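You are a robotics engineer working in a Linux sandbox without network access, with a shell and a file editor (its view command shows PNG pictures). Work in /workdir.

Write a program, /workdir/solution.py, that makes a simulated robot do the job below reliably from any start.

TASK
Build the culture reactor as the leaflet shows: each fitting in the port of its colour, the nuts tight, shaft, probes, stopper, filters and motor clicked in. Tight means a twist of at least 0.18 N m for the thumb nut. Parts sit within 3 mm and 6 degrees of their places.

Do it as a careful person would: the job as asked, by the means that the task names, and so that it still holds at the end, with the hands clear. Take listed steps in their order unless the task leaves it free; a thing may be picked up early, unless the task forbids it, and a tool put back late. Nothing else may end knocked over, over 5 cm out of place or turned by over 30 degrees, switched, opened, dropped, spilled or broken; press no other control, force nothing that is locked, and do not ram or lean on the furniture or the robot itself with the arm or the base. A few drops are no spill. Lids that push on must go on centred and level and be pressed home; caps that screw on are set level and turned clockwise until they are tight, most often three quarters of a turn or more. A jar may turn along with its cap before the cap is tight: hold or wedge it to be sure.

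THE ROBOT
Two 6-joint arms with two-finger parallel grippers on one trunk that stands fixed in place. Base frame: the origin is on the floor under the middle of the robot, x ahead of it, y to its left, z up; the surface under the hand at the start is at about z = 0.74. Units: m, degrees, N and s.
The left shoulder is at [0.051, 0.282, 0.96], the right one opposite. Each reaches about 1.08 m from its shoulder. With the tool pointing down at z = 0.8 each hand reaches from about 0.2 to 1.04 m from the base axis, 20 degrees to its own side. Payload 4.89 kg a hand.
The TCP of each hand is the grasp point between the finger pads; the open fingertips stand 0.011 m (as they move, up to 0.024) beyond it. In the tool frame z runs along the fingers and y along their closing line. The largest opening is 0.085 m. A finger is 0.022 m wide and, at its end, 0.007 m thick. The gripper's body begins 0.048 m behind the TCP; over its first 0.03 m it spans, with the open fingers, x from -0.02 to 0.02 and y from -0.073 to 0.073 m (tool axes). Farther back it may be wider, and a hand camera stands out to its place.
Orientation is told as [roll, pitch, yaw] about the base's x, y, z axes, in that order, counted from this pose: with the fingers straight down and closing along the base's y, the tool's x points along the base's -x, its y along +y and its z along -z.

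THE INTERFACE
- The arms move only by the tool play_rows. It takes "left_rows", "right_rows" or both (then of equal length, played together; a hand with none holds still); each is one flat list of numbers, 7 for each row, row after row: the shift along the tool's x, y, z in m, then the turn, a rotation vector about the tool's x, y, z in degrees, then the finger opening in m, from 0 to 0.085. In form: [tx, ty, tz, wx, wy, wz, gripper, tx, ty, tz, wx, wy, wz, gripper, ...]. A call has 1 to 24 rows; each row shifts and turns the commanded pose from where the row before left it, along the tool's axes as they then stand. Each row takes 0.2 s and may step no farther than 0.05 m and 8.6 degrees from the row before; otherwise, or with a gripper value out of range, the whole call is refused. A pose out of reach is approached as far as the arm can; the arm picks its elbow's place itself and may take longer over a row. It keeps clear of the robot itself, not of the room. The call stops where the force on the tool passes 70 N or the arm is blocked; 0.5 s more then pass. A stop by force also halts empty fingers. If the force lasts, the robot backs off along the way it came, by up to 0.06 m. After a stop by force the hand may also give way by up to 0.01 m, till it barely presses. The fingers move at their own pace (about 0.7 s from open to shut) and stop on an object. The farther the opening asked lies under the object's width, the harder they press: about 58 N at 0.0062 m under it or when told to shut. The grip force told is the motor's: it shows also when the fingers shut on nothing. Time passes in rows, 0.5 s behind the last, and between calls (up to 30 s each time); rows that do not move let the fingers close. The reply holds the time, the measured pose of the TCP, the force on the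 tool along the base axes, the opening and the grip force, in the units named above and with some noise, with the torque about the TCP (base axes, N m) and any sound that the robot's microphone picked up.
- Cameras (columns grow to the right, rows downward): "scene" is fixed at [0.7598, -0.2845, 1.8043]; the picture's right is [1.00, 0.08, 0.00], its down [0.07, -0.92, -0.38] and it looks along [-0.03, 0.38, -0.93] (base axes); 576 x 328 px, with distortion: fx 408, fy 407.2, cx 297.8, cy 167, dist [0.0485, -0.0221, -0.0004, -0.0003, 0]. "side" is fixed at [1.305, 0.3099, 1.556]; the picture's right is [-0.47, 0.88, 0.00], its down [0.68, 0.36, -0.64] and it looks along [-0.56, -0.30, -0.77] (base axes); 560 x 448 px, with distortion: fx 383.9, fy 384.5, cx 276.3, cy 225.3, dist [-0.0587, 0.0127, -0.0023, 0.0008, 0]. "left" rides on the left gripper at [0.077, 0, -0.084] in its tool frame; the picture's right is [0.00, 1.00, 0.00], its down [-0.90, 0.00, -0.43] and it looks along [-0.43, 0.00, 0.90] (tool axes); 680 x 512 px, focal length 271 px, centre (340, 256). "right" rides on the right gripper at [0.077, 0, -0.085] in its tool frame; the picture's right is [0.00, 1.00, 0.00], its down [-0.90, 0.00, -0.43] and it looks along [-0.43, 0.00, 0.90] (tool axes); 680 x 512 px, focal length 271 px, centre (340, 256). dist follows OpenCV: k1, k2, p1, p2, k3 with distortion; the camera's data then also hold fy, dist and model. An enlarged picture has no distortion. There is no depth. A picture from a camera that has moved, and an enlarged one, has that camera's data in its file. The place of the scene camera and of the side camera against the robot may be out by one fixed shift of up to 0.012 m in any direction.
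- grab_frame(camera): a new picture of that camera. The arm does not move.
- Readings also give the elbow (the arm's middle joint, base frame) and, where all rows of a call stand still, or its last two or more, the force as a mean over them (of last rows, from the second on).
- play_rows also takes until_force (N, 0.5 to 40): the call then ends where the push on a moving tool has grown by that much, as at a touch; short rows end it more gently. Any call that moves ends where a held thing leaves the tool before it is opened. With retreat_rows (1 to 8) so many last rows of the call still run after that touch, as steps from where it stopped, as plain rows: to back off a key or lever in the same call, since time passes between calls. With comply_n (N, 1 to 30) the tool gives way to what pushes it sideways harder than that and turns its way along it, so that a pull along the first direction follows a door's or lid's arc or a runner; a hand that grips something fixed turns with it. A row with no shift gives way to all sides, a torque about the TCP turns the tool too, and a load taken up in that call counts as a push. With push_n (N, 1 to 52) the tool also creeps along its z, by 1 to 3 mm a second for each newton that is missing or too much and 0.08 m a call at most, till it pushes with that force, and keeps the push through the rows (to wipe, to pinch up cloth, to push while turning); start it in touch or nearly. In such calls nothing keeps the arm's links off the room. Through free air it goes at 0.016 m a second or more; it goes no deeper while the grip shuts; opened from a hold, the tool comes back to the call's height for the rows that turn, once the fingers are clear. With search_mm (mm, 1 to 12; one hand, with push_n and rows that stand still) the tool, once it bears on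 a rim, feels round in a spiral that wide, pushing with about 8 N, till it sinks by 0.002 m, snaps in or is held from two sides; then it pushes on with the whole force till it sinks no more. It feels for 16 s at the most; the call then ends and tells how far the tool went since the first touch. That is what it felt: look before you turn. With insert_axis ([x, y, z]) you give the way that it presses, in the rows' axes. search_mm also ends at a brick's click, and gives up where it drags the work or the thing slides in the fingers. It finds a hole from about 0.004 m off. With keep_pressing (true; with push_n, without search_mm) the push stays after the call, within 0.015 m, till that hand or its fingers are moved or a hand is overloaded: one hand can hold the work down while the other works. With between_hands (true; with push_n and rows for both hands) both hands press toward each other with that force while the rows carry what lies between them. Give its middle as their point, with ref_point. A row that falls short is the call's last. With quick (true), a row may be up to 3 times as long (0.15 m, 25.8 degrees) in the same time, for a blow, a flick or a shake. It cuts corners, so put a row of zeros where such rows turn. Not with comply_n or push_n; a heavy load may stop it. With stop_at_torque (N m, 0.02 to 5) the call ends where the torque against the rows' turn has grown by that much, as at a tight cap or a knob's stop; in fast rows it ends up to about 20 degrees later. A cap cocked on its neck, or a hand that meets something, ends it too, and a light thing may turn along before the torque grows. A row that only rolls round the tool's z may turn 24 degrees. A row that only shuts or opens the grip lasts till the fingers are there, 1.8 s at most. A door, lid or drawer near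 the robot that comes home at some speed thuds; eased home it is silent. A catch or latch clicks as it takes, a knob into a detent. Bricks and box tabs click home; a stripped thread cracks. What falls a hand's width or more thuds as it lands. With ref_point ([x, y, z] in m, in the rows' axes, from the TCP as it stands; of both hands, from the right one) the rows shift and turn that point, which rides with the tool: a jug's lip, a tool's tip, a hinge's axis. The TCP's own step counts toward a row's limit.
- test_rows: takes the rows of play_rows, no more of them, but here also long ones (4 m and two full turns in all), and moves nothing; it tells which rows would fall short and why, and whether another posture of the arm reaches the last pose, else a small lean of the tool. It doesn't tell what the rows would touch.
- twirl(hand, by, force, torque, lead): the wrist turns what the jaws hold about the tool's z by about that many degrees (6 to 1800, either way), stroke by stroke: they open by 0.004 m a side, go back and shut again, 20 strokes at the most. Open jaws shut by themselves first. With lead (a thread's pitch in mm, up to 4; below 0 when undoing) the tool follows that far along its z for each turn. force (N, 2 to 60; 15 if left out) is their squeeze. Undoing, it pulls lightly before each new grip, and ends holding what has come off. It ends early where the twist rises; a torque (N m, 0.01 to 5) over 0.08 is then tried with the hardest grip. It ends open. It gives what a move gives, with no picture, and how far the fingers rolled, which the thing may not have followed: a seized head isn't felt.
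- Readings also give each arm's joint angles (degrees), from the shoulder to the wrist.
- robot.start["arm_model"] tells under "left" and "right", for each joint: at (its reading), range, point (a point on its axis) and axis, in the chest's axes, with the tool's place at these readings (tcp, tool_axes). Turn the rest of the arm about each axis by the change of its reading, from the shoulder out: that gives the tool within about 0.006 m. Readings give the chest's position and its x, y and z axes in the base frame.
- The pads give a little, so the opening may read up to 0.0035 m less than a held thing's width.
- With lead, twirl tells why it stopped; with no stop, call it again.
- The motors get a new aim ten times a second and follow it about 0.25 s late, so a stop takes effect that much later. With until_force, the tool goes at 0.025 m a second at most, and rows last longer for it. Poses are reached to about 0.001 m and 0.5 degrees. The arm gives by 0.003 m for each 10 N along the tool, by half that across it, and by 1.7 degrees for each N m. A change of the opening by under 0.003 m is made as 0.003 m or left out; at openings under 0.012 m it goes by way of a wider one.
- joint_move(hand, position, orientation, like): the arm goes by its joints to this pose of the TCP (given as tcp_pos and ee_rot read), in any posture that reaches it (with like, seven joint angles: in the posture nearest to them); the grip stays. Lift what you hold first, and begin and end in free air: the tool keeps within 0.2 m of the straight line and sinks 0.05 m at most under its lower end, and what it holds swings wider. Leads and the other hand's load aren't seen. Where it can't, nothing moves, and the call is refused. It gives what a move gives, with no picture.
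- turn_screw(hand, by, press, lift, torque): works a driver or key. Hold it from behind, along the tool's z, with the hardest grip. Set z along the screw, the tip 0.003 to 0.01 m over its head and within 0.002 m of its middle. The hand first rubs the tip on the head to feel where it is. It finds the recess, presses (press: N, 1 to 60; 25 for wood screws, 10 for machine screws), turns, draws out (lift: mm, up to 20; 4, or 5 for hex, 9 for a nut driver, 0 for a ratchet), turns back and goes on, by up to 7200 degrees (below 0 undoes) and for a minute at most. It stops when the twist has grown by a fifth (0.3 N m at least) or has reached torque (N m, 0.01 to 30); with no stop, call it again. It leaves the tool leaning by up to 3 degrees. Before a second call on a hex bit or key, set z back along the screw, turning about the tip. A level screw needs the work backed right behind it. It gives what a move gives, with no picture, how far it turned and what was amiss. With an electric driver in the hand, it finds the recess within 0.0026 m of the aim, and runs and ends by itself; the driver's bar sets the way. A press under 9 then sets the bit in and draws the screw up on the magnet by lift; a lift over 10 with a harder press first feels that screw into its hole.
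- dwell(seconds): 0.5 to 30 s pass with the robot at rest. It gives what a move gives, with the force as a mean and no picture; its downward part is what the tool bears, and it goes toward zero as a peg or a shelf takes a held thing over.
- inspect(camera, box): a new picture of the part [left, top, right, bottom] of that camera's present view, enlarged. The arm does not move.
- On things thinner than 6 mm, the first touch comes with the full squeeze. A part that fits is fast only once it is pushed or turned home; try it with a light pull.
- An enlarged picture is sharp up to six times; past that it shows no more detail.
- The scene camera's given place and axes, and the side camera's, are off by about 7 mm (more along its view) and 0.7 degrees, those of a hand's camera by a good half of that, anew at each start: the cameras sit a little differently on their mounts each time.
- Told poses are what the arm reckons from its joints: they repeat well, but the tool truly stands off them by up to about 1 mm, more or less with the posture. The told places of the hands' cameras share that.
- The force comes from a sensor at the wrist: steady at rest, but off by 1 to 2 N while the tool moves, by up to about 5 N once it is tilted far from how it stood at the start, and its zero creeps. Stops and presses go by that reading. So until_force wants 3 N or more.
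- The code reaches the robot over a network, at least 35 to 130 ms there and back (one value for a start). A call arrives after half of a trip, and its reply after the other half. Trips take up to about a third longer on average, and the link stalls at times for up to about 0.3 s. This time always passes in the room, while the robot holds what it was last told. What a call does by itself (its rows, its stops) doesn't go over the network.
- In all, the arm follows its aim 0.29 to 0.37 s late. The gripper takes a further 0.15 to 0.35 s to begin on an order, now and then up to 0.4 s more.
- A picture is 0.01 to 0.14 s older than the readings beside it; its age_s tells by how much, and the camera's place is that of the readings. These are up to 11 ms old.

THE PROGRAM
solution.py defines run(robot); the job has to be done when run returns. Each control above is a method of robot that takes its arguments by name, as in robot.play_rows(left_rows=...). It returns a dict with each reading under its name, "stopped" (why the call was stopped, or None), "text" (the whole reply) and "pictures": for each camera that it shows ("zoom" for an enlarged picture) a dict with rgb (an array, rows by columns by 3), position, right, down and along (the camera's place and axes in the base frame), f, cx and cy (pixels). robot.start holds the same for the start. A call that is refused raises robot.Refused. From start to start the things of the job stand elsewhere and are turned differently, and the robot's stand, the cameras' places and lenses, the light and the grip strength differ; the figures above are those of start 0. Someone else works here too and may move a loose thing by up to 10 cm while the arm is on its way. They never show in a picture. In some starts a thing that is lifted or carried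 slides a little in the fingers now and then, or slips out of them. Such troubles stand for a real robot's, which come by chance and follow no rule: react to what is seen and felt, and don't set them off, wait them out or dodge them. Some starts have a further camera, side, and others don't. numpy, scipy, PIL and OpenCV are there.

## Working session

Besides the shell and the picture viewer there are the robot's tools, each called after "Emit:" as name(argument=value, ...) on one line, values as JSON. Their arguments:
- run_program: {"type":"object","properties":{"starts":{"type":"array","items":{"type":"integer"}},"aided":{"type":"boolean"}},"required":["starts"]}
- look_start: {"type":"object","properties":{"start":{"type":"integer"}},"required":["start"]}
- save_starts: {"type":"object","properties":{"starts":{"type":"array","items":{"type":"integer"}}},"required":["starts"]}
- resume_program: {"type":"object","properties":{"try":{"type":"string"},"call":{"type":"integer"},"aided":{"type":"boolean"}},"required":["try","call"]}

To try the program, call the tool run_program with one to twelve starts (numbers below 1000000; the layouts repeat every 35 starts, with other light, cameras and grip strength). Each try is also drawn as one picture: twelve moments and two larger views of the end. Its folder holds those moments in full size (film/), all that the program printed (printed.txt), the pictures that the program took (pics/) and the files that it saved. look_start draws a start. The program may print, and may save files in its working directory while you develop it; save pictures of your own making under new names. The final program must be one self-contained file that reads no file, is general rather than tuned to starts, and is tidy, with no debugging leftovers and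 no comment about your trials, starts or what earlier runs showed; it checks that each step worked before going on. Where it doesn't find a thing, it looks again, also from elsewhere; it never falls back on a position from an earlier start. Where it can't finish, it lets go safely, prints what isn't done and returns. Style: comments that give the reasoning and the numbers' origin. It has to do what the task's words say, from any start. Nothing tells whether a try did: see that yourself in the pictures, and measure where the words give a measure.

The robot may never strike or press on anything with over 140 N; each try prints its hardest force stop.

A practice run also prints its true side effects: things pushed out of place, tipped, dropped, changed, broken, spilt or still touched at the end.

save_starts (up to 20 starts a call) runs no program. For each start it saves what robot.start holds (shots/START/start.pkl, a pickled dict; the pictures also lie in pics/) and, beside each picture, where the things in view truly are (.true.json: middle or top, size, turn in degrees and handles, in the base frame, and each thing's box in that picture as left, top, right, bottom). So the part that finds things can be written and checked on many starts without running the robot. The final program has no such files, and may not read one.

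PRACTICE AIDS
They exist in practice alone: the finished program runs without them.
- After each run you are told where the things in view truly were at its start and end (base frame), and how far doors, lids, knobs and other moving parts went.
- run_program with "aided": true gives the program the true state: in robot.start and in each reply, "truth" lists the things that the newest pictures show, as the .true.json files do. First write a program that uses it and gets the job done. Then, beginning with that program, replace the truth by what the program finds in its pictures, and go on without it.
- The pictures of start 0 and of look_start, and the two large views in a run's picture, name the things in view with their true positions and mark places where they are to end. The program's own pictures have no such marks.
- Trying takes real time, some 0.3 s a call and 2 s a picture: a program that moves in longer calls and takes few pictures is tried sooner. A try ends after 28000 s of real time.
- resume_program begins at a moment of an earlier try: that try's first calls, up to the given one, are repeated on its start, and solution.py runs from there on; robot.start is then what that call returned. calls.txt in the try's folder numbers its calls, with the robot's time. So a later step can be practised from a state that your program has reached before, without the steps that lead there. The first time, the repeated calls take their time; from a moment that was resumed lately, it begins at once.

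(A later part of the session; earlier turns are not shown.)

```bash
cd /workdir/dev; cat p2_world.py
```

```text
from p1_kin import *


# ---------------------------------------------------------------- shapes
# One description of each thing serves to find it in pictures and to keep the hand off it. All sizes are in mm
# and were measured on the kit with the hand camera; the origin is the middle of the underside, z points up.

def within(points, box, border):
    inside = (points > box[0] - border) & (points < box[1] + border)
    return functools.reduce(np.logical_and, np.moveaxis(inside, -1, 0))


def bounds(points):
    return np.array([(column.min(), column.max()) for column in points.T]).T


class Shape:
    def __init__(self, margin=0):
        self.margin = margin * MM  # extra room that the hand leaves it
        self.drums = []    # x, y, bottom, top, radius, inner radius (above 0 for the glass, which hides nothing)
        self.blocks = []   # pose, half sizes
        self.rims = []     # circles that show as edges: x, y, z, radius
        self.bends = []    # blunt circles: x, y, z, radius, and the profile's steps before and after them
        self.flanks = []   # turned faces, which show by their outline: x, y, z0, r0, z1, r1
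        self.creases = []  # straight edges: both ends
        self.spots = []    # point, colour

    def turned(self, profile, at=(0, 0)):
        """Adds a turned body from its (height, radius) corners, bottom to top. Blunt corners hardly show,
        except against the background."""
        sides = np.diff(profile, axis=0)
        for k, (z, r) in enumerate(profile):
            if k in (0, len(sides)) or angle(sides[k - 1], sides[k]) > 55:
                self.rim(z, r, at)
            else:
                self.bends.append(np.r_[np.array([*at, z, r]) * MM, sides[k - 1], sides[k]])
        for (z0, r0), (z1, r1) in zip(profile, profile[1:]):
            if z1 > z0:
                self.flanks.append(np.array([*at, z0, r0, z1, r1]) * MM)
                self.drum(z0, z1, min(r0, r1), at)
        return self

    def rim(self, z, r, at=(0, 0)):
        self.rims.append(np.array([*at, z, r]) * MM)
        return self

    def drum(self, bottom, top, r, at=(0, 0), inner=0):
        self.drums.append(np.array([*at, bottom, top, r, inner]) * MM)
        return self

    def block(self, low, high, T=np.eye(4), edges=True):
        low, high = np.array(low) * MM, np.array(high) * MM
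        self.blocks.append((T @ pose((low + high) / 2), np.abs(high - low) / 2))
        if edges:
            for axis, a, b in itertools.product(range(3), (0, 1), (0, 1)):
                ends = [np.where(np.roll([e, a, b], axis), high, low) for e in (0, 1)]
                self.creases.append(apply(T, ends))
        return self

    def spot(self, colour, z, r=0, at=(0, 0), count=1):
        for a in np.arange(count) * 360 / count:
            self.spots.append(((np.array([*at, z]) + r * heading(a)) * MM, colour))
        return self

    def add(self, other, T):
        """Adds another shape that stands upright in the pose T."""
        def moved(x, y, z):
            return apply(T, (x, y, z))
        self.drums += [np.r_[moved(*d[:3]), d[3] + T[2, 3], d[4:]] for d in other.drums]
        self.rims += [np.r_[moved(*rim[:3]), rim[3]] for rim in other.rims]
        self.bends += [np.r_[moved(*bend[:3]), bend[3:]] for bend in other.bends]
        self.flanks += [np.r_[moved(*f[:3]), f[3], f[4] + T[2, 3], f[5]] for f in other.flanks]
        self.blocks += [(T @ B, half) for B, half in other.blocks]
        self.creases += [apply(T, ends) for ends in other.creases]
        self.spots += [(apply(T, point), colour) for point, colour in other.spots]

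    def pieces(self):
        """Points all over the surface of each drum and block, closer together on the thinner ones."""
        def spread(a, b, gap):
            return np.linspace(a, b, max(2, math.ceil((b - a) / gap) + 1))
        points = []
        for x, y, bottom, top, r, inner in self.drums:
            gap = np.clip(r / 2, 4 * MM, 14 * MM)
            rings = [(z, r) for z in spread(bottom, top, gap)] + [(z, inner or r / 2) for z in (bottom, top)]
            points.append(np.array([(x + s * math.cos(a), y + s * math.sin(a), z)
                                    for z, s in rings for a in spread(0, 2 * math.pi, gap / s)[1:]]))
        for T, half in self.blocks:
            gap = np.clip(half.min(), 4 * MM, 14 * MM)
            grid = np.stack(np.meshgrid(*[spread(-h, h, gap) for h in half]), -1).reshape(-1, 3)
            points.append(apply(T, grid[(np.abs(grid) > half - 1e-6).any(1)]))
        return points

    def skin(self):
        return np.concatenate(self.pieces)

    def box(self):
        return bounds(self.skin)

    def ball(self):
        """Middle and radius of a ball round the shape."""
        return self.box.mean(0), np.linalg.norm(self.skin - self.box.mean(0), axis=1).max()

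    def distance(self, points, cap):
        """Distance from the surface, up to `cap`; below 0 inside."""
        distance, near = np.full(len(points), cap), within(points, self.box, cap)
        if not near.any():
            return distance
        points = points[near]
        excess = [np.abs(apply(inverse(T), points)) - half for T, half in self.blocks]
        for x, y, bottom, top, r, inner in self.drums:
            out = np.hypot(points[:, 0] - x, points[:, 1] - y)
            across = np.maximum(out - r, inner - out) if inner else out - r
            excess.append(np.stack([across, np.maximum(bottom - points[:, 2], points[:, 2] - top)], 1))
        each = [np.linalg.norm(np.maximum(e, 0), axis=1) + np.minimum(e.max(1), 0) for e in excess]
        distance[near] = np.minimum(np.min(each, 0), cap)
        return distance

    def hides(self, points, eye, slack):
        """Which points lie behind the shape, shrunk by `slack`, as seen from the eye."""
        def slab(start, ray, low, high):
            ray = np.where(np.abs(ray) < 1e-9, 1e-9, ray)
            a, b = (low - start) / ray, (high - start) / ray
            return np.minimum(a, b), np.maximum(a, b)
        ray, hidden = eye - points, np.zeros(len(points), bool)
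        for T, half in self.blocks:
            enter, leave = slab(apply(inverse(T), points), ray @ T[:3, :3], slack - half, half - slack)
            enter, leave = enter.max(1), leave.min(1)
            hidden |= (np.maximum(enter, 0) < leave) & (leave < 1)  # a block round the eye is the camera's housing
        drums = np.array([d for d in self.drums if not d[5]])
        if len(drums):
            x, y, bottom, top, r, _ = drums.T
            dx, dy, flat = points[:, :1] - x, points[:, 1:2] - y, (ray[:, :2] ** 2).sum(1, keepdims=True) + 1e-12
            nearest = -(dx * ray[:, :1] + dy * ray[:, 1:2]) / flat
            half = np.sqrt(np.maximum(nearest ** 2 - (dx * dx + dy * dy - (r - slack) ** 2) / flat, 0))
            enter, leave = slab(points[:, 2:], ray[:, 2:], bottom + slack, top - slack)
            enter, leave = np.maximum(enter, nearest - half), np.minimum(leave, nearest + half)
            hidden |= (np.maximum(enter, 0) < np.minimum(leave, 1)).any(1)
        return hidden

    def outline(self, eye, gap):
        """Points, `gap` apart, on all lines that may show as edges from the eye, and the lines' directions."""
        def middles(length):
            n = max(1, round(length / gap))
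            return (np.arange(n)[:, None] + 0.5) / n
        points, ways, lines = [], [], list(self.creases)
        for x, y, z, r, *steps in self.rims + self.bends:
            a = 2 * math.pi * middles(max(2 * math.pi * r, 8 * gap))
            if steps:  # only where just one of the two faces is turned away
                out = (eye[0] - x) * np.cos(a) + (eye[1] - y) * np.sin(a) - r
                a = a[(out * steps[::2] - (eye[2] - z) * np.array(steps[1::2])).prod(1) < 0]
            points.append(np.hstack([x + r * np.cos(a), y + r * np.sin(a), z + 0 * a]))
            ways.append(np.hstack([-np.sin(a), np.cos(a), 0 * a]))
        for x, y, z0, r0, z1, r1 in self.flanks:
            toward = eye - (x, y, z0)
            grazing = (r0 + (r1 - r0) / (z1 - z0) * toward[2]) / max(math.hypot(*toward[:2]), 1e-6)
            if abs(grazing) < 0.95:
                for sign in (1, -1):
                    out = heading(bearing(toward) + sign * math.degrees(math.acos(grazing)))
                    lines.append([(x, y, z0) + r0 * out, (x, y, z1) + r1 * out])
        for k, (a, b) in enumerate(lines):  # flanks show against the background, so they get twice the points
            points.append(a + (b - a) * middles(np.linalg.norm(b - a) * (1 if k < len(self.creases) else 2)))
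            ways.append(np.tile(unit(b - a), (len(points[-1]), 1)))
        return np.concatenate(points), np.concatenate(ways)


STUD_CIRCLE, STUD_ANGLES = 74, (90, 215, 325)  # uneven, so that the head plate fits one way only
PORT_CIRCLE = 36
PORTS = {'red': 0, 'blue': 60, 'yellow': 120, 'green': 180, 'orange': 240, 'black': 300}
BEARING_FLOOR, BEARING_TOP, VESSEL_TOP, STUD_TOP = 27, 45, 110, 132
VESSEL_OUTSIDE, VESSEL_INSIDE = 56, 48.8
PLATE_TOP, COLLAR_TOP, BOSS_TOP = 6, 13, 24


def round_about(radius, degrees):
    return radius * heading(degrees)[:2]


def base_shape():
    shape = Shape().block((-85, -90, 0), (85, 90, 20)).drum(20, 32, 62, inner=VESSEL_INSIDE)
    shape.drum(20, VESSEL_TOP, VESSEL_OUTSIDE, inner=VESSEL_INSIDE)
    shape.rim(VESSEL_TOP, VESSEL_OUTSIDE).rim(VESSEL_TOP, VESSEL_INSIDE).spot('gasket', VESSEL_TOP, 52.4, count=16)
    shape.drum(20, BEARING_TOP, 11).rim(BEARING_TOP, 11)
    for a in STUD_ANGLES:
        stud = [(20, 6), (VESSEL_TOP, 6), (VESSEL_TOP, 3), (STUD_TOP - 1, 3), (STUD_TOP, 2)]
        shape.turned(stud, round_about(STUD_CIRCLE, a))
    return shape


def plate_shape():
    shape = Shape().drum(0, PLATE_TOP, 62).turned([(PLATE_TOP, 16), (BOSS_TOP - 1.5, 16), (BOSS_TOP, 14.5)])
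    shape.rim(BOSS_TOP - 1.5, 16).rim(BOSS_TOP, 5.3)
    for a in STUD_ANGLES:
        shape.rim(PLATE_TOP, 3.45, round_about(STUD_CIRCLE, a))
        for out, r in ((35, 39), (58, 24), (STUD_CIRCLE, 14)):
            shape.drum(0, PLATE_TOP, r, round_about(out, a))
    for colour, a in PORTS.items():
        at = round_about(PORT_CIRCLE, a)
        shape.turned([(PLATE_TOP, 10), (COLLAR_TOP, 10)], at).rim(COLLAR_TOP, 7.5, at)
        shape.spot(colour, COLLAR_TOP, 8.5, at, 4)
    return shape


def impeller_shape(blades, pitch):
    shape = Shape().turned([(0, 9), (19, 9)]).rim(19, 5.5).drum(0, 10, 20, inner=9)
    for a in np.arange(blades) * 360 / blades:
        shape.block((8, -0.8, -4.9), (20, 0.8, 4.9), pose((0, 0, 5.2 * MM), turn(UP, a) @ turn((1, 0, 0), pitch)))
    return shape


def probe_shape(stem, colour):
    head = [(0, 6), (0, 9), (32, 9), (34, 7), (34, 4.5), (40, 4.5)]
    shape = Shape().turned([(0, 4), (2, 6), *[(stem + z, r) for z, r in head]])
    return shape.rim(stem + 1.8, 9).rim(stem + 6, 9).spot(colour, stem + 34, 7, count=4)


def leaflet_shape():
    """An A3 sheet on a stand, leaning back by 30 degrees; the origin is the middle of its lower edge."""
    shape = Shape(margin=15).block((-210, 0, 0), (210, 1, 300), pose(rotation=turn((1, 0, 0), -30)))
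    return shape.block((-210, 150, 0), (210, 191, 250), edges=False)


@functools.lru_cache(maxsize=None)
def hand_shape(opening):
    """The gripper in the tool's frame, for an opening in whole mm; measured with the other hand's camera."""
    inner, tip = opening / 2, tip_length(opening * MM) / MM
    wide, shape = max(66, inner + 31), Shape().drum(-200, -100, 41)
    box = functools.partial(shape.block, edges=False)
    box((-20, -wide, -88), (20, wide, -62))        # knuckles
    box((-30, -41, -105), (30, 41, -56))           # housing
    box((-20, -25, -62), (20, 25, -48))            # palm
    box((-57, -17, -125), (-35, 17, -84))          # socket for the lead
    box((58, -16, -121), (100, 16, -79))           # camera
    box((35, -7, -131), (65, 7, -103))             # its stalk
    for side in (1, -1):
        box((-11, side * inner, tip - 37.5), (11, side * (inner + 7.5), tip))
        box((-18, side * (inner + 1), -62), (18, side * (inner + 16), tip - 39))
        back = np.array([(0, inner + 13, tip - 6), (0, inner + 30, tip - 48), (0, wide, -62)]) * (1, side, 1)
        for a, b, half in zip(back, back[1:], (12, 15)):  # the finger's slanting back and the link behind it
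            along = unit(a - b)
            axes = np.stack([(1, 0, 0), np.cross(along, (1, 0, 0)), along], 1)
            box((-half, 0, 0), (half, -12 * side, np.linalg.norm(a - b)), pose(b * MM, axes))
    return shape


class Kind:
    """A kind of part. It is `width` wide where the pads hold it, and the fingertips reach down to one of the
    heights `lows`, the first if there is room; `lying` gives others for when it lies. The hand may lean by up to
    `lean` when it puts the part in. `period` is the turn about its axis after which it looks the same (0: any
    turn); `tilt` is that of its axis as the kit is laid out."""

    def __init__(self, shape, width, lows, lying=None, lean=0, period=0, tilt=0, count=1):
        self.shape, self.lean, self.period, self.tilt, self.count = shape, lean, period, tilt, count
        self.width, self.keyed = width * MM, period == 360
        self.lows, self.lying = np.array(lows) * MM, np.array(lying or lows) * MM
        self.length = shape.skin[:, 2].max()
        self.stands = shape.rims[0][3] > 7 * MM  # whether its foot is wide enough to stand it on
        stretches = [d for d in shape.drums if abs(2 * d[4] - self.width) < 0.1 * MM and not d[:2].any()]
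        self.core = np.concatenate([np.arange(*d[2:4], 1 * MM) for d in stretches])[:, None] * UP  # its axis there
        self.narrowest = 2 * (stretches[0][5] or stretches[0][4])  # the pads may close in between blades

    def pinches(self):
        """The part as so many other kinds, one for each place by which it can be lifted, those near its middle first."""
        places = [(2 * r, low) for x, y, bottom, top, r, _ in np.array(self.shape.drums) / MM if r > 4 and top - bottom > 8
                  and not (x or y) for low in np.arange(bottom - 6, top - 5, 8 if top - bottom < 30 else 14)]
        places.sort(key=lambda place: abs(place[1] + 11 - self.length / MM / 2))
        return [Kind(self.shape, width, [low], period=self.period) for width, low in places]

    def corners(self):
        return self.shape.outline(UP, 2 * MM)[0]

    def rest(self, tilt, spin):
        """Its pose at that tilt and turn about its axis, with its middle over the origin and its lowest point at 0."""
        R = turn((0, 1, 0), tilt) @ turn(UP, spin)
        return pose((-R[0, 2] * self.length / 2, 0, -(self.corners @ R[2]).min()), R)

    def rests(self):
        """The tilts of its axis in which it stays on a level top: on each side of its profile's hull that it
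        would have to be tipped off by 10 degrees or more."""
        drums = np.array(self.shape.drums)
        weights = (drums[:, 3] - drums[:, 2]) * drums[:, 4] ** 2
        centre = np.array([0, np.average(drums[:, 2:4].mean(1), weights=weights)])
        corners = np.array([(side * r, z) for _, _, *ends, r, _ in drums for z in ends for side in (1, -1)])
        hull, tilts = ConvexHull(corners), []
        for ends, (across, along, offset) in zip(hull.simplices, hull.equations):
            height = -(centre[1] * along + offset)
            spread = (corners[ends] - centre) @ (along, -across)
            if across > -1e-6 and min(spread.max(), -spread.min()) > height * math.tan(math.radians(10)):
                tilts.append(abs(math.degrees(math.atan2(across, -along))))
        return sorted(tilts, key=lambda tilt: abs(tilt - 90))


def ring_shape(radius, height, hole):
    return Shape().turned([(0, radius), (height, radius)]).rim(height, hole)


def nut_shape():
    return Shape().turned([(0, 7.5), (7, 7.5), (7, 13), (18, 13)]).rim(0, 3.4).rim(18, 3.4)


def shaft_shape():
    return Shape().turned([(0, 3.6), (1.5, 5), (119.5, 5), (121, 3.6)])


def filter_shape():
    profile = [(0, 1.7), (2, 3), (9.6, 3), (10, 4), (12, 12.5), (21, 12.5), (23.6, 4), (24, 3), (31, 2.5)]
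    return Shape().turned(profile).rim(15.5, 12.5).rim(17.5, 12.5)


def stopper_shape():
    return Shape().turned([(0, 4), (2, 6), (14, 6), (14, 9), (32.4, 9), (34, 7.4)]).rim(15.8, 9).rim(20, 9)


def condenser_shape():
    shape = Shape().turned([(0, 4), (2, 6), (40, 6), (40, 9), (56, 9), (56, 11), (73, 11), (73, 7.5), (86, 7.5)])
    return shape.rim(86, 4.5).spot('orange', 86, 6, count=4)


def air_pipe_shape():
    shape = Shape().turned([(0, 4), (2, 6), (75, 6), (75, 9), (91, 9), (91, 7.5), (121, 7.5)])
    return shape.rim(108, 7.5).rim(121, 4.5).spot('green', 121, 6, count=4)


def motor_shape():
    shape = Shape().turned([(0, 19.3), (78, 19.3), (80, 17.3), (80, 8), (83, 8)])
    return shape.rim(32, 19.3).rim(52.5, 19.3).rim(65, 19.3).rim(80, 17.3)


KINDS = {
    'stirrer shaft': Kind(shaft_shape(), 10, (94, 102), (54, 66), lean=60),  # too heavy to hold level by its end
    'steel impeller': Kind(impeller_shape(6, 0), 18, (11.5,), period=60),
    'spacer sleeve': Kind(ring_shape(8.5, 20, 7), 17, (4,)),
    'plastic impeller': Kind(impeller_shape(3, 40), 18, (11.5,), period=120),
    'head plate': Kind(plate_shape(), 32, (13.8,), lean=45, period=360),
    'thumb nut': Kind(nut_shape(), 26, (5,), count=3),
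    'drive coupling': Kind(ring_shape(10, 18, 6.8), 20, (4.5,)),
    'blanking stopper': Kind(stopper_shape(), 18, (13, 16, 19), lean=60, tilt=90),
    'temperature probe': Kind(probe_shape(60, 'yellow'), 18, (74, 80), lean=60),
    'oxygen probe': Kind(probe_shape(70, 'blue'), 18, (84, 90), lean=60),
    'acidity probe': Kind(probe_shape(70, 'red'), 18, (84, 90), lean=60),
    'vent condenser': Kind(condenser_shape(), 22, (55, 61), lean=60),
    'air pipe': Kind(air_pipe_shape(), 15, (96, 104), lean=60),
    'filter': Kind(filter_shape(), 25, (6, 9, 12.5), lean=60, tilt=90, count=2),
    'motor': Kind(motor_shape(), 38.6, (36, 56), tilt=90),
}

# The rack's two rows of holes, 47 mm apart; the parts in them stand 4 mm above the bench.
RACK = {'stirrer shaft': (46, 23.5), 'air pipe': (0, 23.5), 'oxygen probe': (-46, 23.5),
        'temperature probe': (46, -23.5), 'acidity probe': (0, -23.5), 'vent condenser': (-46, -23.5)}
RACK_FLOOR, RACK_TOP = 4, 39
HOLDER_TOP, HOLDER_HOLES = 18, ((-42, 6.5), (0, 3.5), (42, 3.5))
SHELVES = {'base': 20, 'head plate': PLATE_TOP, 'rack': RACK_TOP, 'holder': HOLDER_TOP}  # tops that a part can lie on


def rack_shape():
    shape = Shape().block((-68, -44, 0), (68, 44, RACK_TOP))
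    for name, at in RACK.items():
        shape.rim(RACK_TOP, 5.5 if name == 'stirrer shaft' else 6.5, at)
    return shape


def holder_shape():
    shape = Shape().block((-62, -20, 0), (62, 20, HOLDER_TOP))
    for x, r in HOLDER_HOLES:
        shape.rim(HOLDER_TOP, r, (x, 0))
    return shape


# ---------------------------------------------------------------- what stands where

class Thing:
    def __init__(self, name, shape, T=np.eye(4), carrier=None, lost=False):
        self.name, self.shape, self.T, self.kind = name, shape, T, KINDS.get(name)
        self.carrier = carrier  # the thing that it sits in and moves with
        self.lost = lost  # whether it has to be looked for

    @property
    def middle(self):
        return apply(self.T, self.shape.ball[0])

    @property
    def tilt(self):
        return angle(self.T[:3, 2], UP)

    @property
    def skin(self):
        return apply(self.T, self.shape.skin)

    @property
    def foot(self):
        """The point under its middle on the level that it lies on."""
        return np.r_[self.middle[:2], max(self.skin[:, 2].min(), TABLE)]

    @property
    def perched(self):
        """Whether it lies on top of something."""
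        return self.tilt > 25 and self.foot[2] > TABLE + 4 * MM

    @property
    def shelf(self):
        """Points all over its broad top."""
        return self.skin[np.abs(self.shape.skin[:, 2] - SHELVES[self.name] * MM) < 0.1 * MM]

    def moved(self, T):
        return Thing(self.name, self.shape, T)


def rack_place(name):
    return pose(np.array([*RACK[name], RACK_FLOOR]) * MM)


class World:
    """All things begin as lost, on the floor under the robot where they are in nothing's way."""

    def __init__(self):
        beam = Shape(margin=20).block((-100, -550, 800), (160, 550, 1000), edges=False)  # carries the two arms
        rack = Thing('rack', rack_shape(), lost=True)
        furniture = {'base': base_shape(), 'leaflet': leaflet_shape(), 'holder': holder_shape()}
        self.things = [Thing('robot', beam), rack, *[Thing(name, shape, lost=True) for name, shape in furniture.items()]]
        for name, kind in KINDS.items():
            self.things += [Thing(name, kind.shape, rack_place(name), rack) if name in RACK else
                            Thing(name, kind.shape, lost=True) for _ in range(kind.count)]
        self.bench = None  # corners of the bench's top

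    def named(self, name):
        return [t for t in self.things if t.name == name]

    def one(self, name):
        return self.named(name)[0]

    def shelves(self):
        """The bench and the other level tops, each as points that span it."""
        border = np.linspace(self.bench, np.roll(self.bench, 1, 0), 25).reshape(-1, 2)
        return [np.c_[border, [TABLE] * len(border)], *[t.shelf for t in self.things if t.name in SHELVES and not t.lost]]

    def inside_bench(self, points):
        """How far each point is from the bench's edge; below 0 beyond it."""
        sides = ConvexHull(self.bench).equations
        return -(np.asarray(points)[..., :2] @ sides[:, :2].T + sides[:, 2]).max(-1)

    def laden(self, thing):
        """The thing and all that it carries."""
        return [thing, *[t for other in self.things if other.carrier is thing for t in self.laden(other)]]

    def whole(self, thing):
        """A copy of the thing in one piece with all that it carries, and the things that are not part of it."""
        shape, parts = Shape(), self.laden(thing)
        for part in parts:
            shape.add(part.shape, inverse(thing.T) @ part.T)
        return Thing(thing.name, shape, thing.T), self.apart_from(*parts)

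    def move(self, thing, T):
        change = T @ inverse(thing.T)
        for part in self.laden(thing):
            part.T = change @ part.T

    def apart_from(self, *things):
        return [t for t in self.things if t not in things]

    def near(self, points, reach, ignore):
        things = self.apart_from(*ignore)
        reaches = np.array([[t.shape.ball[1] + t.shape.margin + reach] for t in things])
        return list(itertools.compress(things, within(np.array([t.middle for t in things]), bounds(points), reaches)))

    def clearance(self, points, ignore, cap):
        """Distance of each point from the nearest thing, up to `cap`. The bench's height is known better than
        the things' places, so it is counted as 2 mm farther off."""
        flat = points.reshape(-1, 3)
        room = np.minimum(flat[:, 2] - TABLE + 2 * MM, cap)
        for thing in self.near(flat, cap, ignore):
            margin = thing.shape.margin
            room = np.minimum(room, thing.shape.distance(apply(inverse(thing.T), flat), cap + margin) - margin)
        return room.reshape(points.shape[:-1])

    def room(self, shape, path, ignore, cap=0.02):
        """The least clearance of the shape in each of the poses."""
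        skins = shape.skin @ path[:, :3, :3].transpose(0, 2, 1) + path[:, None, :3, 3]
        room = self.clearance(skins, ignore, cap).min(1)
        slim = [t.skin for t in self.near(skins.reshape(-1, 3), cap, ignore) if not t.shape.margin]
        if slim:  # a stud could pass between the shape's points, so the things' points are tried as well
            slim = np.concatenate(slim)
            for k, (T, skin) in enumerate(zip(path, skins)):
                points = slim[within(slim, bounds(skin), cap)]
                if len(points) and room[k] > 0:
                    room[k] = min(room[k], shape.distance(apply(inverse(T), points), cap).min())
        return room
```

```bash
cd /workdir/log; ls | tail -14; grep -n -E "thumb nut|hold|grip|rests|TROUBLE|scrutin|survey" 035_start114/log.txt | cut -c1-170 | sed -n 20,60p; echo; grep -n -E "thumb nut|hold|grip|stop|TROUBLE|down|SEARCH" 035_start115/log.txt | cut -c1-200 | tail -40
```

```text
030_start72
030_start74
035_start111
035_start114
035_start115
035_start117
035_start119
035_start120
035_start121
035_start122
035_start125
035_start127
035_start130
035_start131
112:174/285s grip 17.7 ([-0.1, -0.4, -0.4], [-0.3, 0.1, -0.1]) [-1.6 -0.8  0.2]
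114:179/292s hold 0.54 ([0.6, -0.5, -0.1], [-0.2, -0.1, 0.9]) slid 0.55 ([0.5, -0.6, -0.4], [-0.2, -0.0, 0.7]) #27
131:199/322s grip 31.5 ([0.0, -0.0, 0.0], [-0.0, -0.1, 0.2]) [-0.3 -0.4 -0.4]
133:203/329s hold 0.63 ([-0.3, -0.6, -0.0], [-0.1, -0.0, 0.1]) slid 0.63 ([-0.6, -0.7, 0.2], [-0.2, -0.0, 0.0]) #32
144:212/344s == stage 6 thumb nut cpu 80
145:216/349s   rests 0.69 0.69 differ 0
146:216/349s fit thumb nut [632.4, 169.7, 749.0] by [0.4, -0.9, 0.0] tilt 0.0 agree 0.69 #35
147:216/349s pick thumb nut lean 0 [0.0, 0.0, 29.0]
148:221/355s fit thumb nut [632.3, 170.0, 749.3] by [-0.1, 0.3, 0.3] tilt 0.0 agree 0.71 #36
151:224/360s grip 25.5 ([-0.4, -0.1, -0.2], [-0.0, -0.1, 0.0]) [-2.   0.1 -0.9]
153:225/362s TROUBLE the thumb nut slipped out of the fingers
156:269/422s   check holder 0.67 357.0
157:282/447s   found thumb nut [631.2, 169.6, 749.0] tilt 0 gain 0.132
158:282/447s survey [('rack', [527.5, -97.7]), ('base', [723.2, 30.4]), ('leafl', [942.1, -204.0]), ('holde', [458.9, 27.3]), ('head ', [736.0, 28.9])]  []
159:285/451s   rests 0.60 0.60 differ 0
160:285/451s fit thumb nut [632.1, 169.5, 749.0] by [0.9, -0.1, 0.0] tilt 0.0 agree 0.60 #37
162:288/455s   rests 0.59 0.59 differ 0
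163:288/455s fit thumb nut [632.5, 169.5, 749.0] by [0.3, 0.0, 0.0] tilt 0.0 agree 0.59 #38
164:288/455s pick thumb nut lean 0 [0.0, 0.0, 29.0]
165:291/458s fit thumb nut [632.5, 169.8, 748.8] by [0.1, 0.3, -0.2] tilt 0.0 agree 0.71 #39
168:294/463s grip 25.3 ([-0.2, -0.2, -0.2], [-0.0, 0.1, -0.2]) [-1.5 -0.2 -0.2]
170:298/470s hold 0.73 ([0.3, -0.4, 0.2], [0.1, 0.2, 0.0]) slid 0.73 ([0.4, -0.5, 0.0], [-0.0, 0.1, 0.5]) #40
192:349/588s confirm thumb nut [-0.4, -0.1, -0.1] agree 0.75 184.0 #42
193:349/588s == stage 7 thumb nut cpu 86
194:352/591s   rests 0.59 0.59 differ 0
195:352/591s fit thumb nut [800.9, 257.4, 749.0] by [0.2, -0.6, -0.0] tilt 0.0 agree 0.59 #43
196:352/591s pick thumb nut lean 0 [0.0, 0.0, 29.0]
197:355/595s fit thumb nut [800.8, 257.5, 749.0] by [-0.1, 0.0, 0.0] tilt 0.0 agree 0.74 #44
200:358/600s grip 25.5 ([0.5, -0.1, 0.2], [0.1, 0.1, -0.0]) [-1.1  0.   0.4]
203:360/604s TROUBLE the thumb nut slipped out of the fingers
206:401/661s   check holder 0.65 444.5
207:414/686s   found thumb nut [771.5, 160.3, 749.0] tilt 0 gain 0.056
208:414/686s survey [('rack', [527.5, -97.7]), ('base', [723.3, 30.0]), ('leafl', [942.1, -204.0]), ('holde', [458.9, 27.3]), ('head ', [736.1, 28.5])]  []
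209:417/690s   rests 0.56 0.56 differ 0
210:417/690s fit thumb nut [772.6, 161.1, 749.0] by [1.1, 0.8, -0.0] tilt 0.0 agree 0.56 #45
212:420/694s   rests 0.58 0.54 differ 52
213:420/694s fit thumb nut [772.3, 161.0, 748.9] by [-0.2, -0.0, -0.0] tilt 0.0 agree 0.58 #46
214:420/694s pick thumb nut lean 0 [0.0, 0.0, 29.0]
215:423/697s fit thumb nut [773.3, 161.5, 748.9] by [0.9, 0.5, -0.1] tilt 0.0 agree 0.36 #47
218:426/702s grip 25.5 ([-0.1, -0.6, 0.4], [-0.0, 0.4, -0.2]) [-1.8 -0.5  0.6]
220:431/709s hold 0.27 ([1.2, 0.4, -0.8], [-0.9, 0.8, -0.2]) SLID 0.50 ([-0.4, -2.0, -6.7], [0.0, -0.4, 0.4]) #48

170:289/460s == stage 6 thumb nut cpu 92
172:293/465s fit thumb nut [634.5, 283.3, 749.0] by [0.3, 0.2, 0.0] tilt 0.0 agree 0.62 #40
173:293/465s pick thumb nut lean 0 [0.0, 0.0, 29.0]
174:296/468s fit thumb nut [634.4, 283.3, 749.2] by [-0.1, 0.0, 0.2] tilt 0.0 agree 0.74 #41
177:299/473s grip 25.9 ([0.2, 0.4, -0.1], [0.2, 0.1, 0.0]) [0.3 0.1 1.1]
179:303/481s hold 0.79 ([-0.2, 0.3, -0.5], [-0.2, -0.2, -0.1]) slid 0.80 ([-0.1, 0.7, -0.9], [0.1, -0.4, 0.1]) #42
182:306/484s   down 28.0 ([0.3, 0.6, 28.7], [-0.2, -0.3, 0.0]) [-0.2  0.6  0.7] None 
184:307/485s   down 19.0 ([0.1, -0.1, 18.8], [0.1, 0.2, 0.0]) [-0.3 -0.3  0.1] None 
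186:308/487s     stop [864.7, 72.4, 891.3] aim [0.1, 0.4, -3.0] [-0.3  0.   0.7] [-0.02 -0.04  0.  ] stopped in row 2 (left hand): the force on the tool changed by as much as was asked; the c
187:308/487s   down 3.5 ([-0.1, -0.6, 5.8], [0.1, 0.2, 0.0]) [-0.3  0.   0.7] STOP 
198:344/583s     stop [864.0, 72.5, 887.2] aim [0.1, 0.6, 0.0] [-2.1 -1.4  0.2] [ 0.05 -0.12 -0.05] stopped in row 2 (left hand): the torque grew by the amount asked; the commanded pose is n
202:384/638s confirm thumb nut [0.2, -0.6, -1.0] agree 0.81 185.6 #44
203:384/638s == stage 7 thumb nut cpu 94
205:387/642s fit thumb nut [744.8, 324.2, 749.0] by [0.4, -0.0, 0.0] tilt 0.0 agree 0.66 #45
206:387/642s pick thumb nut lean 0 [0.0, 0.0, 29.0]
207:390/645s fit thumb nut [744.8, 324.2, 748.8] by [-0.0, -0.1, -0.3] tilt 0.0 agree 0.76 #46
210:393/650s grip 25.7 ([-0.6, 0.0, -0.1], [0.3, -0.0, -0.2]) [-0.6 -0.4  0.8]
212:398/656s hold 0.08 ([0.3, 0.1, 0.2], [0.4, -0.5, 0.0]) slid 0.12 ([2.3, 4.8, -2.7], [3.8, 14.3, 0.1]) #47
215:401/659s   down 28.0 ([0.3, 0.6, 28.0], [-0.2, 0.1, 0.2]) [-0.4 -0.7  1. ] None 
217:402/660s   down 19.0 ([0.1, 0.4, 19.4], [-0.2, 0.1, 0.2]) [-0.9 -0.9  0.3] None 
219:403/662s     stop [805.5, 189.1, 892.0] aim [-0.5, -0.5, -4.5] [-0.3  0.   0.7] [ 0.01 -0.07  0.01] stopped in row 2 (left hand): the force on the tool changed by as much as was asked; the c
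220:403/662s   down 3.5 ([-0.3, -0.7, 7.2], [0.1, -0.2, -0.2]) [-0.3  0.   0.7] STOP 
223:408/672s     stop [807.0, 189.5, 906.2] aim [-1.0, 0.1, -7.0] [-0.3  0.   0. ] [ 0.09 -0.11  0.02] stopped in row 2 (left hand): the force on the tool changed by as much as was asked; the c
225:409/674s TROUBLE the fingers met something on their way to the thumb nut
227:411/676s     stop [807.5, 189.7, 906.0] aim [-1.4, 0.3, -7.2] [-0.4  0.2  1.2] [-0.01 -0.06  0.01] stopped in row 2 (left hand): the force on the tool changed by as much as was asked; the c
229:412/678s TROUBLE the fingers met something on their way to the thumb nut
231:414/680s     stop [807.5, 189.8, 905.8] aim [-1.4, 0.0, -6.8] [-0.6  0.   1.7] [ 0.02 -0.07 -0.01] stopped in row 2 (left hand): the force on the tool changed by as much as was asked; the c
233:415/682s TROUBLE the fingers met something on their way to the thumb nut
236:434/720s     stop [806.2, 189.2, 905.9] aim [-0.8, -0.1, -7.4] [-0.3 -0.6  1.4] [ 0.05 -0.08 -0.02] stopped in row 2 (left hand): the force on the tool changed by as much as was asked; the c
238:435/722s TROUBLE the fingers met something on their way to the thumb nut
240:437/725s     stop [806.3, 189.0, 905.8] aim [-1.0, 0.4, -6.8] [-1.3 -1.2  0.7] [ 0.14 -0.16 -0.01] stopped in row 2 (left hand): the force on the tool changed by as much as was asked; the c
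242:438/726s TROUBLE the fingers met something on their way to the thumb nut
244:440/729s     stop [806.3, 189.0, 906.0] aim [-0.9, 0.3, -7.3] [-0.4 -0.9  1.6] [0.11 0.   0.  ] stopped in row 2 (left hand): the force on the tool changed by as much as was asked; the c
246:441/731s TROUBLE the fingers met something on their way to the thumb nut
248:443/733s     stop [806.5, 189.4, 905.9] aim [-1.3, -0.2, -6.8] [ 0.3 -1.1  0.4] [0.14 0.   0.01] stopped in row 2 (left hand): the force on the tool changed by as much as was asked; the c
250:444/735s TROUBLE the fingers met something on their way to the thumb nut
252:446/737s     stop [806.6, 189.6, 905.8] aim [-1.1, -0.1, -6.8] [-0.7 -0.5  1.2] [ 0.09 -0.07 -0.01] stopped in row 2 (left hand): the force on the tool changed by as much as was asked; the c
254:447/739s TROUBLE the fingers met something on their way to the thumb nut
255:447/739s FAILED the thumb nut could not be fitted
262:p4_arm.Trouble: the thumb nut could not be fitted
```

```bash
cd /workdir/dev; cat p3_vision.py; cat dv.py | head -80
```

```text
from p2_world import *


# ---------------------------------------------------------------- pictures

# Colours as (log R/G, log B/G), read from pictures of the kit; light and cameras shift them by up to about 0.2.
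COLOURS = {'red': (1.2, -0.1), 'blue': (-0.75, 0.7), 'yellow': (0.17, -1.25), 'green': (-0.95, -0.75),
           'orange': (0.63, -0.7), 'gasket': (0.8, -0.42), 'black': (0.0, 0.0)}


def sample(image, uv):
    """Values between pixels; 0 outside the picture."""
    flat = uv.reshape(-1, 2).astype(np.float32)
    rows = np.resize(flat, (len(flat) // 1024 + 1, 1024, 2))  # OpenCV takes no very long single row
    values = cv2.remap(image, rows, None, cv2.INTER_LINEAR).reshape(-1, *image.shape[2:])
    return values[:len(flat)].reshape(*uv.shape[:-1], *image.shape[2:])


def slopes(image):
    return cv2.Scharr(image, -1, 1, 0, scale=1 / 32), cv2.Scharr(image, -1, 0, 1, scale=1 / 32)


def edge_grain(image, noise):
    """Edge strength (0 to 1) times the cosine and the sine of twice the edge normal's direction, and the strength
    itself. In the first two, edges that run any way at random average to 0."""
    gx, gy = slopes(image)
    xx, yy, xy = (cv2.transform(product, np.ones((1, 3))) for product in (gx * gx, gy * gy, gx * gy))
    return cv2.merge([value / (xx + yy + np.float32(noise)) for value in (xx - yy, 2 * xy, xx + yy)])


class View:
    """One picture of a hand camera, with the hand as it stood."""

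    def __init__(self, picture, arm):
        u, _, vt = np.linalg.svd(np.stack([picture['right'], picture['down'], picture['along']], 1))
        self.told, self.arm = pose(picture['position'], u @ vt), arm
        self.f, self.centre = picture['f'], np.array([picture['cx'], picture['cy']])
        self.rgb, self.size = picture['rgb'], np.array(picture['rgb'].shape[1::-1])
        self.hand = Thing('hand', hand_shape(round(arm.opening / MM)), arm.at)
        self.grains = {}

    @property
    def T(self):
        return self.told @ self.arm.camera_fix

    def project(self, points):
        seen = apply(inverse(self.T), points)
        return seen[..., :2] / np.maximum(seen[..., 2:], 0.01) * self.f + self.centre

    def inside(self, uv, border=0):
        return ((uv > border) & (uv < self.size - 1 - border)).all(-1)

    def pixel(self, point):
        """The size of a pixel at that point."""
        return max(apply(inverse(self.T), point)[2], 0.05) / self.f

    def image(self):
        """The root of the brightness, whose noise is much the same in light and shade."""
        return cv2.GaussianBlur(np.sqrt(self.rgb.astype(np.float32) + 4), (0, 0), 0.8)

    def blurred(self, sigma):
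        return cv2.GaussianBlur(self.image, (0, 0), sigma)

    def chroma(self):
        logs = np.log(cv2.GaussianBlur(self.rgb, (0, 0), 1).astype(np.float32) + 8)
        return logs[..., [0, 2]] - logs[..., [1]]

    def grain(self, level):
        """The edges at 1 / 2^level of the picture's size, and the slope that counts as half an edge."""
        if level not in self.grains:
            image = self.image
            for _ in range(level):
                image = cv2.pyrDown(image)
            gx, gy = slopes(image)
            noise = max(8 * np.median((gx * gx + gy * gy)[::4, ::4].sum(2)), 0.02)
            self.grains[level] = cv2.GaussianBlur(edge_grain(image, noise), (0, 0), 0.7), math.sqrt(noise)
        return self.grains[level]

    def unhidden(self, points, things):
        eye, free = self.T[:3, 3], np.ones(len(points), bool)
        middle = points.mean(0)
        spread, way = np.linalg.norm(points - middle, axis=1).max(), unit(middle - eye)
        for thing in [self.hand, *things]:
            if np.linalg.norm(np.cross(thing.middle - eye, way)) < thing.shape.ball[1] + spread:
                back = inverse(thing.T)
                slack = -1.5 * MM if thing is self.hand else 0.25 * MM
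                free &= ~thing.shape.hides(apply(back, points), apply(back, eye), slack)
        return free

    def outline(self, thing, others, gap):
        """The thing's visible edge points, where they show, and the edges' normals there."""
        points, ways = thing.shape.outline(apply(inverse(thing.T), self.T[:3, 3]), gap)
        points, ways = apply(thing.T, points), ways @ thing.T[:3, :3].T
        uv = self.project(points)
        along = (self.project(points + 0.1 * MM * ways) - uv) * self.pixel(thing.middle) / (0.1 * MM)
        # A line that points nearly at the camera keeps fewer of its points, so that they do not crowd in the picture.
        tally = np.cumsum(np.minimum(2 * np.linalg.norm(along, axis=1), 1))
        keep = self.inside(uv, 3) & (np.diff(np.floor(tally + 0.5), prepend=0) > 0)
        if keep.any():
            keep[keep] = self.unhidden(points[keep], [thing, *others])
        return points[keep], uv[keep], unit(along[keep][:, ::-1] * [1, -1])


def agreement(thing, views, others, shifts=np.zeros((1, 3)), tolerance=0.4 * MM):
    """For each shift of the thing: the share of its visible outline that runs along edges in the pictures,
    within about the tolerance. Also gives that outline's length."""
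    total, count = np.zeros(len(shifts)), 0
    gap = max(min(thing.shape.ball[1] / 9, 4 * tolerance), 1.5 * MM)
    for view in views:
        points, _, normals = view.outline(thing, others, gap)
        if len(points):
            level = int(np.clip(round(math.log2(tolerance / view.pixel(thing.middle))), 0, 4))
            grain = sample(view.grain(level)[0], view.project(points + shifts[:, None]) / 2 ** level)
            nx, ny = normals.T
            total += grain[..., 0] @ (nx * nx - ny * ny) + grain[..., 1] @ (2 * nx * ny)
            count += len(points)
    return total / max(count, 12), count * gap / max(len(views), 1)


def shift_grid(reach, step, first=(1, 0, 0), second=(0, 1, 0)):
    k = np.arange(-math.ceil(reach / step), math.ceil(reach / step) + 1) * step
    a, b = np.meshgrid(k, k)
    near = np.hypot(a, b) < reach + step / 2
    return a[near][:, None] * first + b[near][:, None] * second


def loose_agreement(thing, views, others, reach, tolerance=0.4 * MM):
    """The agreement if each picture may be out by up to `reach` on its own, as a camera's place on its mount is.
    A thing that is mostly hidden gets less."""
    shifts = shift_grid(reach, max(reach / 4, 0.8 * tolerance))
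    trials = [agreement(thing, [view], others, shifts, tolerance) for view in views]
    seen = sum(length for _, length in trials)
    return sum(scores.max() * length for scores, length in trials) / max(seen, min(5 * thing.shape.ball[1], 0.2))


def best_poses(thing, poses, views, others, shifts, tolerance):
    """Each pose with the shift that suits it best; the best of them come first."""
    trials = []
    for T in poses:
        scores = agreement(thing.moved(T), views, others, shifts, tolerance)[0]
        trials.append((scores.max(), shifted(T, shifts[scores.argmax()])))
    return [T for _, T in sorted(trials, key=lambda trial: -trial[0])]


def edge_offsets(view, uv, normals, reach):
    """How many pixels along each normal the nearest good edge lies, and its weight."""
    steps = np.arange(-math.ceil(reach) - 2, math.ceil(reach) + 2.1, 0.5)
    profile = sample(view.image, uv[:, None] + steps[:, None] * normals[:, None])
    slope = np.linalg.norm(profile[:, 2:] - profile[:, :-2], axis=2)
    steps, noise = steps[1:-1], view.grain(0)[1]
    peak = (slope[:, 1:-1] >= slope[:, :-2]) & (slope[:, 1:-1] >= slope[:, 2:])
    strength = slope[:, 1:-1] ** 2 / (slope[:, 1:-1] ** 2 + (2 * noise) ** 2) * peak
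    k, i = (strength * np.exp(-0.5 * (steps[1:-1] / reach) ** 2)).argmax(1), np.arange(len(uv))
    a, b, c = slope[i, k], slope[i, k + 1], slope[i, k + 2]
    offset = steps[k + 1] + 0.25 * (a - c) / np.minimum(a - 2 * b + c, -1e-6)
    return offset, strength[i, k] * view.inside(uv, reach + 2)


def refine(freedoms, views, others, reaches, arms=()):
    """Moves things, and the cameras of the given arms on their mounts, till outlines lie on edges.
    `freedoms` gives for each thing a 6 x n matrix: the shifts and turns (about its middle) that it may make,
    each as large as it is likely to be. `reaches` are the distances over which edges are sought, in turn."""
    # The cameras are out by "a good half" of 7 mm and 0.7 degrees, says the robot's description.
    mount = np.diag([4 * MM] * 3 + [math.radians(0.4)] * 3)
    blocks = {**freedoms, **{arm: mount for arm in arms}}
    ends = np.cumsum([0] + [m.shape[1] for m in blocks.values()])
    place = {key: slice(a, b) for key, a, b in zip(blocks, ends, ends[1:])}
    gone = np.zeros(ends[-1])
    for reach in reaches:
        rows, offsets, weights = [], [], []
        for view, thing in itertools.product(views, freedoms):
            rest = [t for t in [*others, *freedoms] if t is not thing]
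            pixel = view.pixel(thing.middle)
            points, uv, normals = view.outline(thing, rest, max(min(thing.shape.ball[1] / 25, 7 * pixel), 0.7 * MM))
            if len(points) < 6:
                continue
            offset, weight = edge_offsets(view, uv, normals, max(reach / pixel, 1.5))
            seen = apply(inverse(view.T), points)
            pull = np.c_[normals, -(normals * seen[:, :2]).sum(1) / seen[:, 2]] * view.f * pixel / seen[:, 2:]
            row = np.zeros((len(points), ends[-1]))
            if view.arm in arms:
                row[:, place[view.arm]] = -np.c_[pull, np.cross(seen, pull)] @ mount
            pull = pull @ view.T[:3, :3].T
            row[:, place[thing]] = np.c_[pull, np.cross(points - thing.middle, pull)] @ freedoms[thing]
            # Neighbouring points err alike, so all of one outline count as some 25 of 0.12 mm or 0.4 pixels.
            error = max(0.12 * MM, 0.4 * pixel)
            rows.append(row / error)
            offsets.append(offset * pixel / error)
            weights.append(np.c_[weight * min(1, 25 / len(points)), 0 * weight + max(reach / error / 3, 1)])
        if not rows:
            return
        J, e, (weight, scale) = np.concatenate(rows), np.concatenate(offsets), np.concatenate(weights).T
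        step = np.zeros(ends[-1])
        for _ in range(6):
            w = weight / (1 + ((e - J @ step) / scale) ** 2)
            step = np.linalg.solve(J.T @ (w[:, None] * J) + np.eye(len(step)), J.T @ (w * e) - gone)
        gone += step
        for key, matrix in blocks.items():
            change = matrix @ step[place[key]]
            change = pose(change[:3], Rotation.from_rotvec(change[3:]).as_matrix())
            if key in freedoms:
                key.T = pose(key.middle) @ change @ pose(-key.middle) @ key.T
            else:
                key.camera_fix = key.camera_fix @ change


def freedom(across, up=0.0, yaw=0.0, tilt=0.0):
    """The freedom of a thing that rests on something level."""
    return np.diag([across, across, up, *np.radians([tilt, tilt, yaw])])
"""offline helpers"""
import pickle, time, sys
from p5_survey import *
from mont import mont
from tr import truth
class FA:
    def __init__(s, side): s.side = side; s.camera_fix = np.eye(4); s.opening = .085; s.at = np.eye(4); s.calibrated = False
def mkview(l, arm):
    arm.at, arm.opening = l['at'], l['opening']; T = l['told']
    return View(dict(position=T[:3, 3], right=T[:3, 0], down=T[:3, 1], along=T[:3, 2], f=l['f'], cx=l['centre'][0], cy=l['centre'][1], rgb=cv2.imdecode(l['jpg'], 1)), arm)
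def load(s):
    arms = {k: FA(k) for k in ('left', 'right')}
    return [mkview(l, arms[l['side']]) for l in pickle.load(open('/workdir/data/sv_%d.pkl' % s, 'rb'))], arms
def overlay(v, things, others=(), k=1, gap=None):
    im = cv2.resize(np.ascontiguousarray(v.rgb[:, :, ::-1]), None, fx=k, fy=k, interpolation=cv2.INTER_CUBIC)
    for t in things:
        for u in v.outline(t, [o for o in [*things, *others] if o is not t], gap or 7 * v.pixel(t.middle) / k)[1]:
            cv2.circle(im, tuple(np.round(((u + .5) * k - .5) * 16).astype(int).tolist()), 10, (255, 0, 255), -1, cv2.LINE_AA, 4)
    return im
def fixtxt(a): return '%s mm %s deg' % (np.round(a.camera_fix[:3, 3] * 1e3, 1), np.round(Rotation.from_matrix(a.camera_fix[:3, :3]).as_rotvec(degrees=True), 2))
def pack(v): return dict(side=v.arm.side, told=v.told, f=v.f, centre=v.centre, jpg=cv2.imencode('.jpg', v.rgb, [1, 96])[1], at=v.hand.T, opening=v.arm.opening if v.hand.shape is hand_shape(round(v.arm.opening / MM)) else .085, fix=v.arm.camera_fix)
def restore(state):
    w = World()
    for t, (n, T, lost, c) in zip(w.things, state): t.T, t.lost, t.carrier = T, lost, None if c is None else w.things[c]
    return w
def replay(tag, k):
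    what, name, T, l, state, tr = pickle.load(open('/workdir/log/%s/v%03d.pkl' % (tag, k), 'rb')); a = FA(l['side']); a.camera_fix = l['fix']
    return name, T, mkview(l, a), restore(state), tr
```

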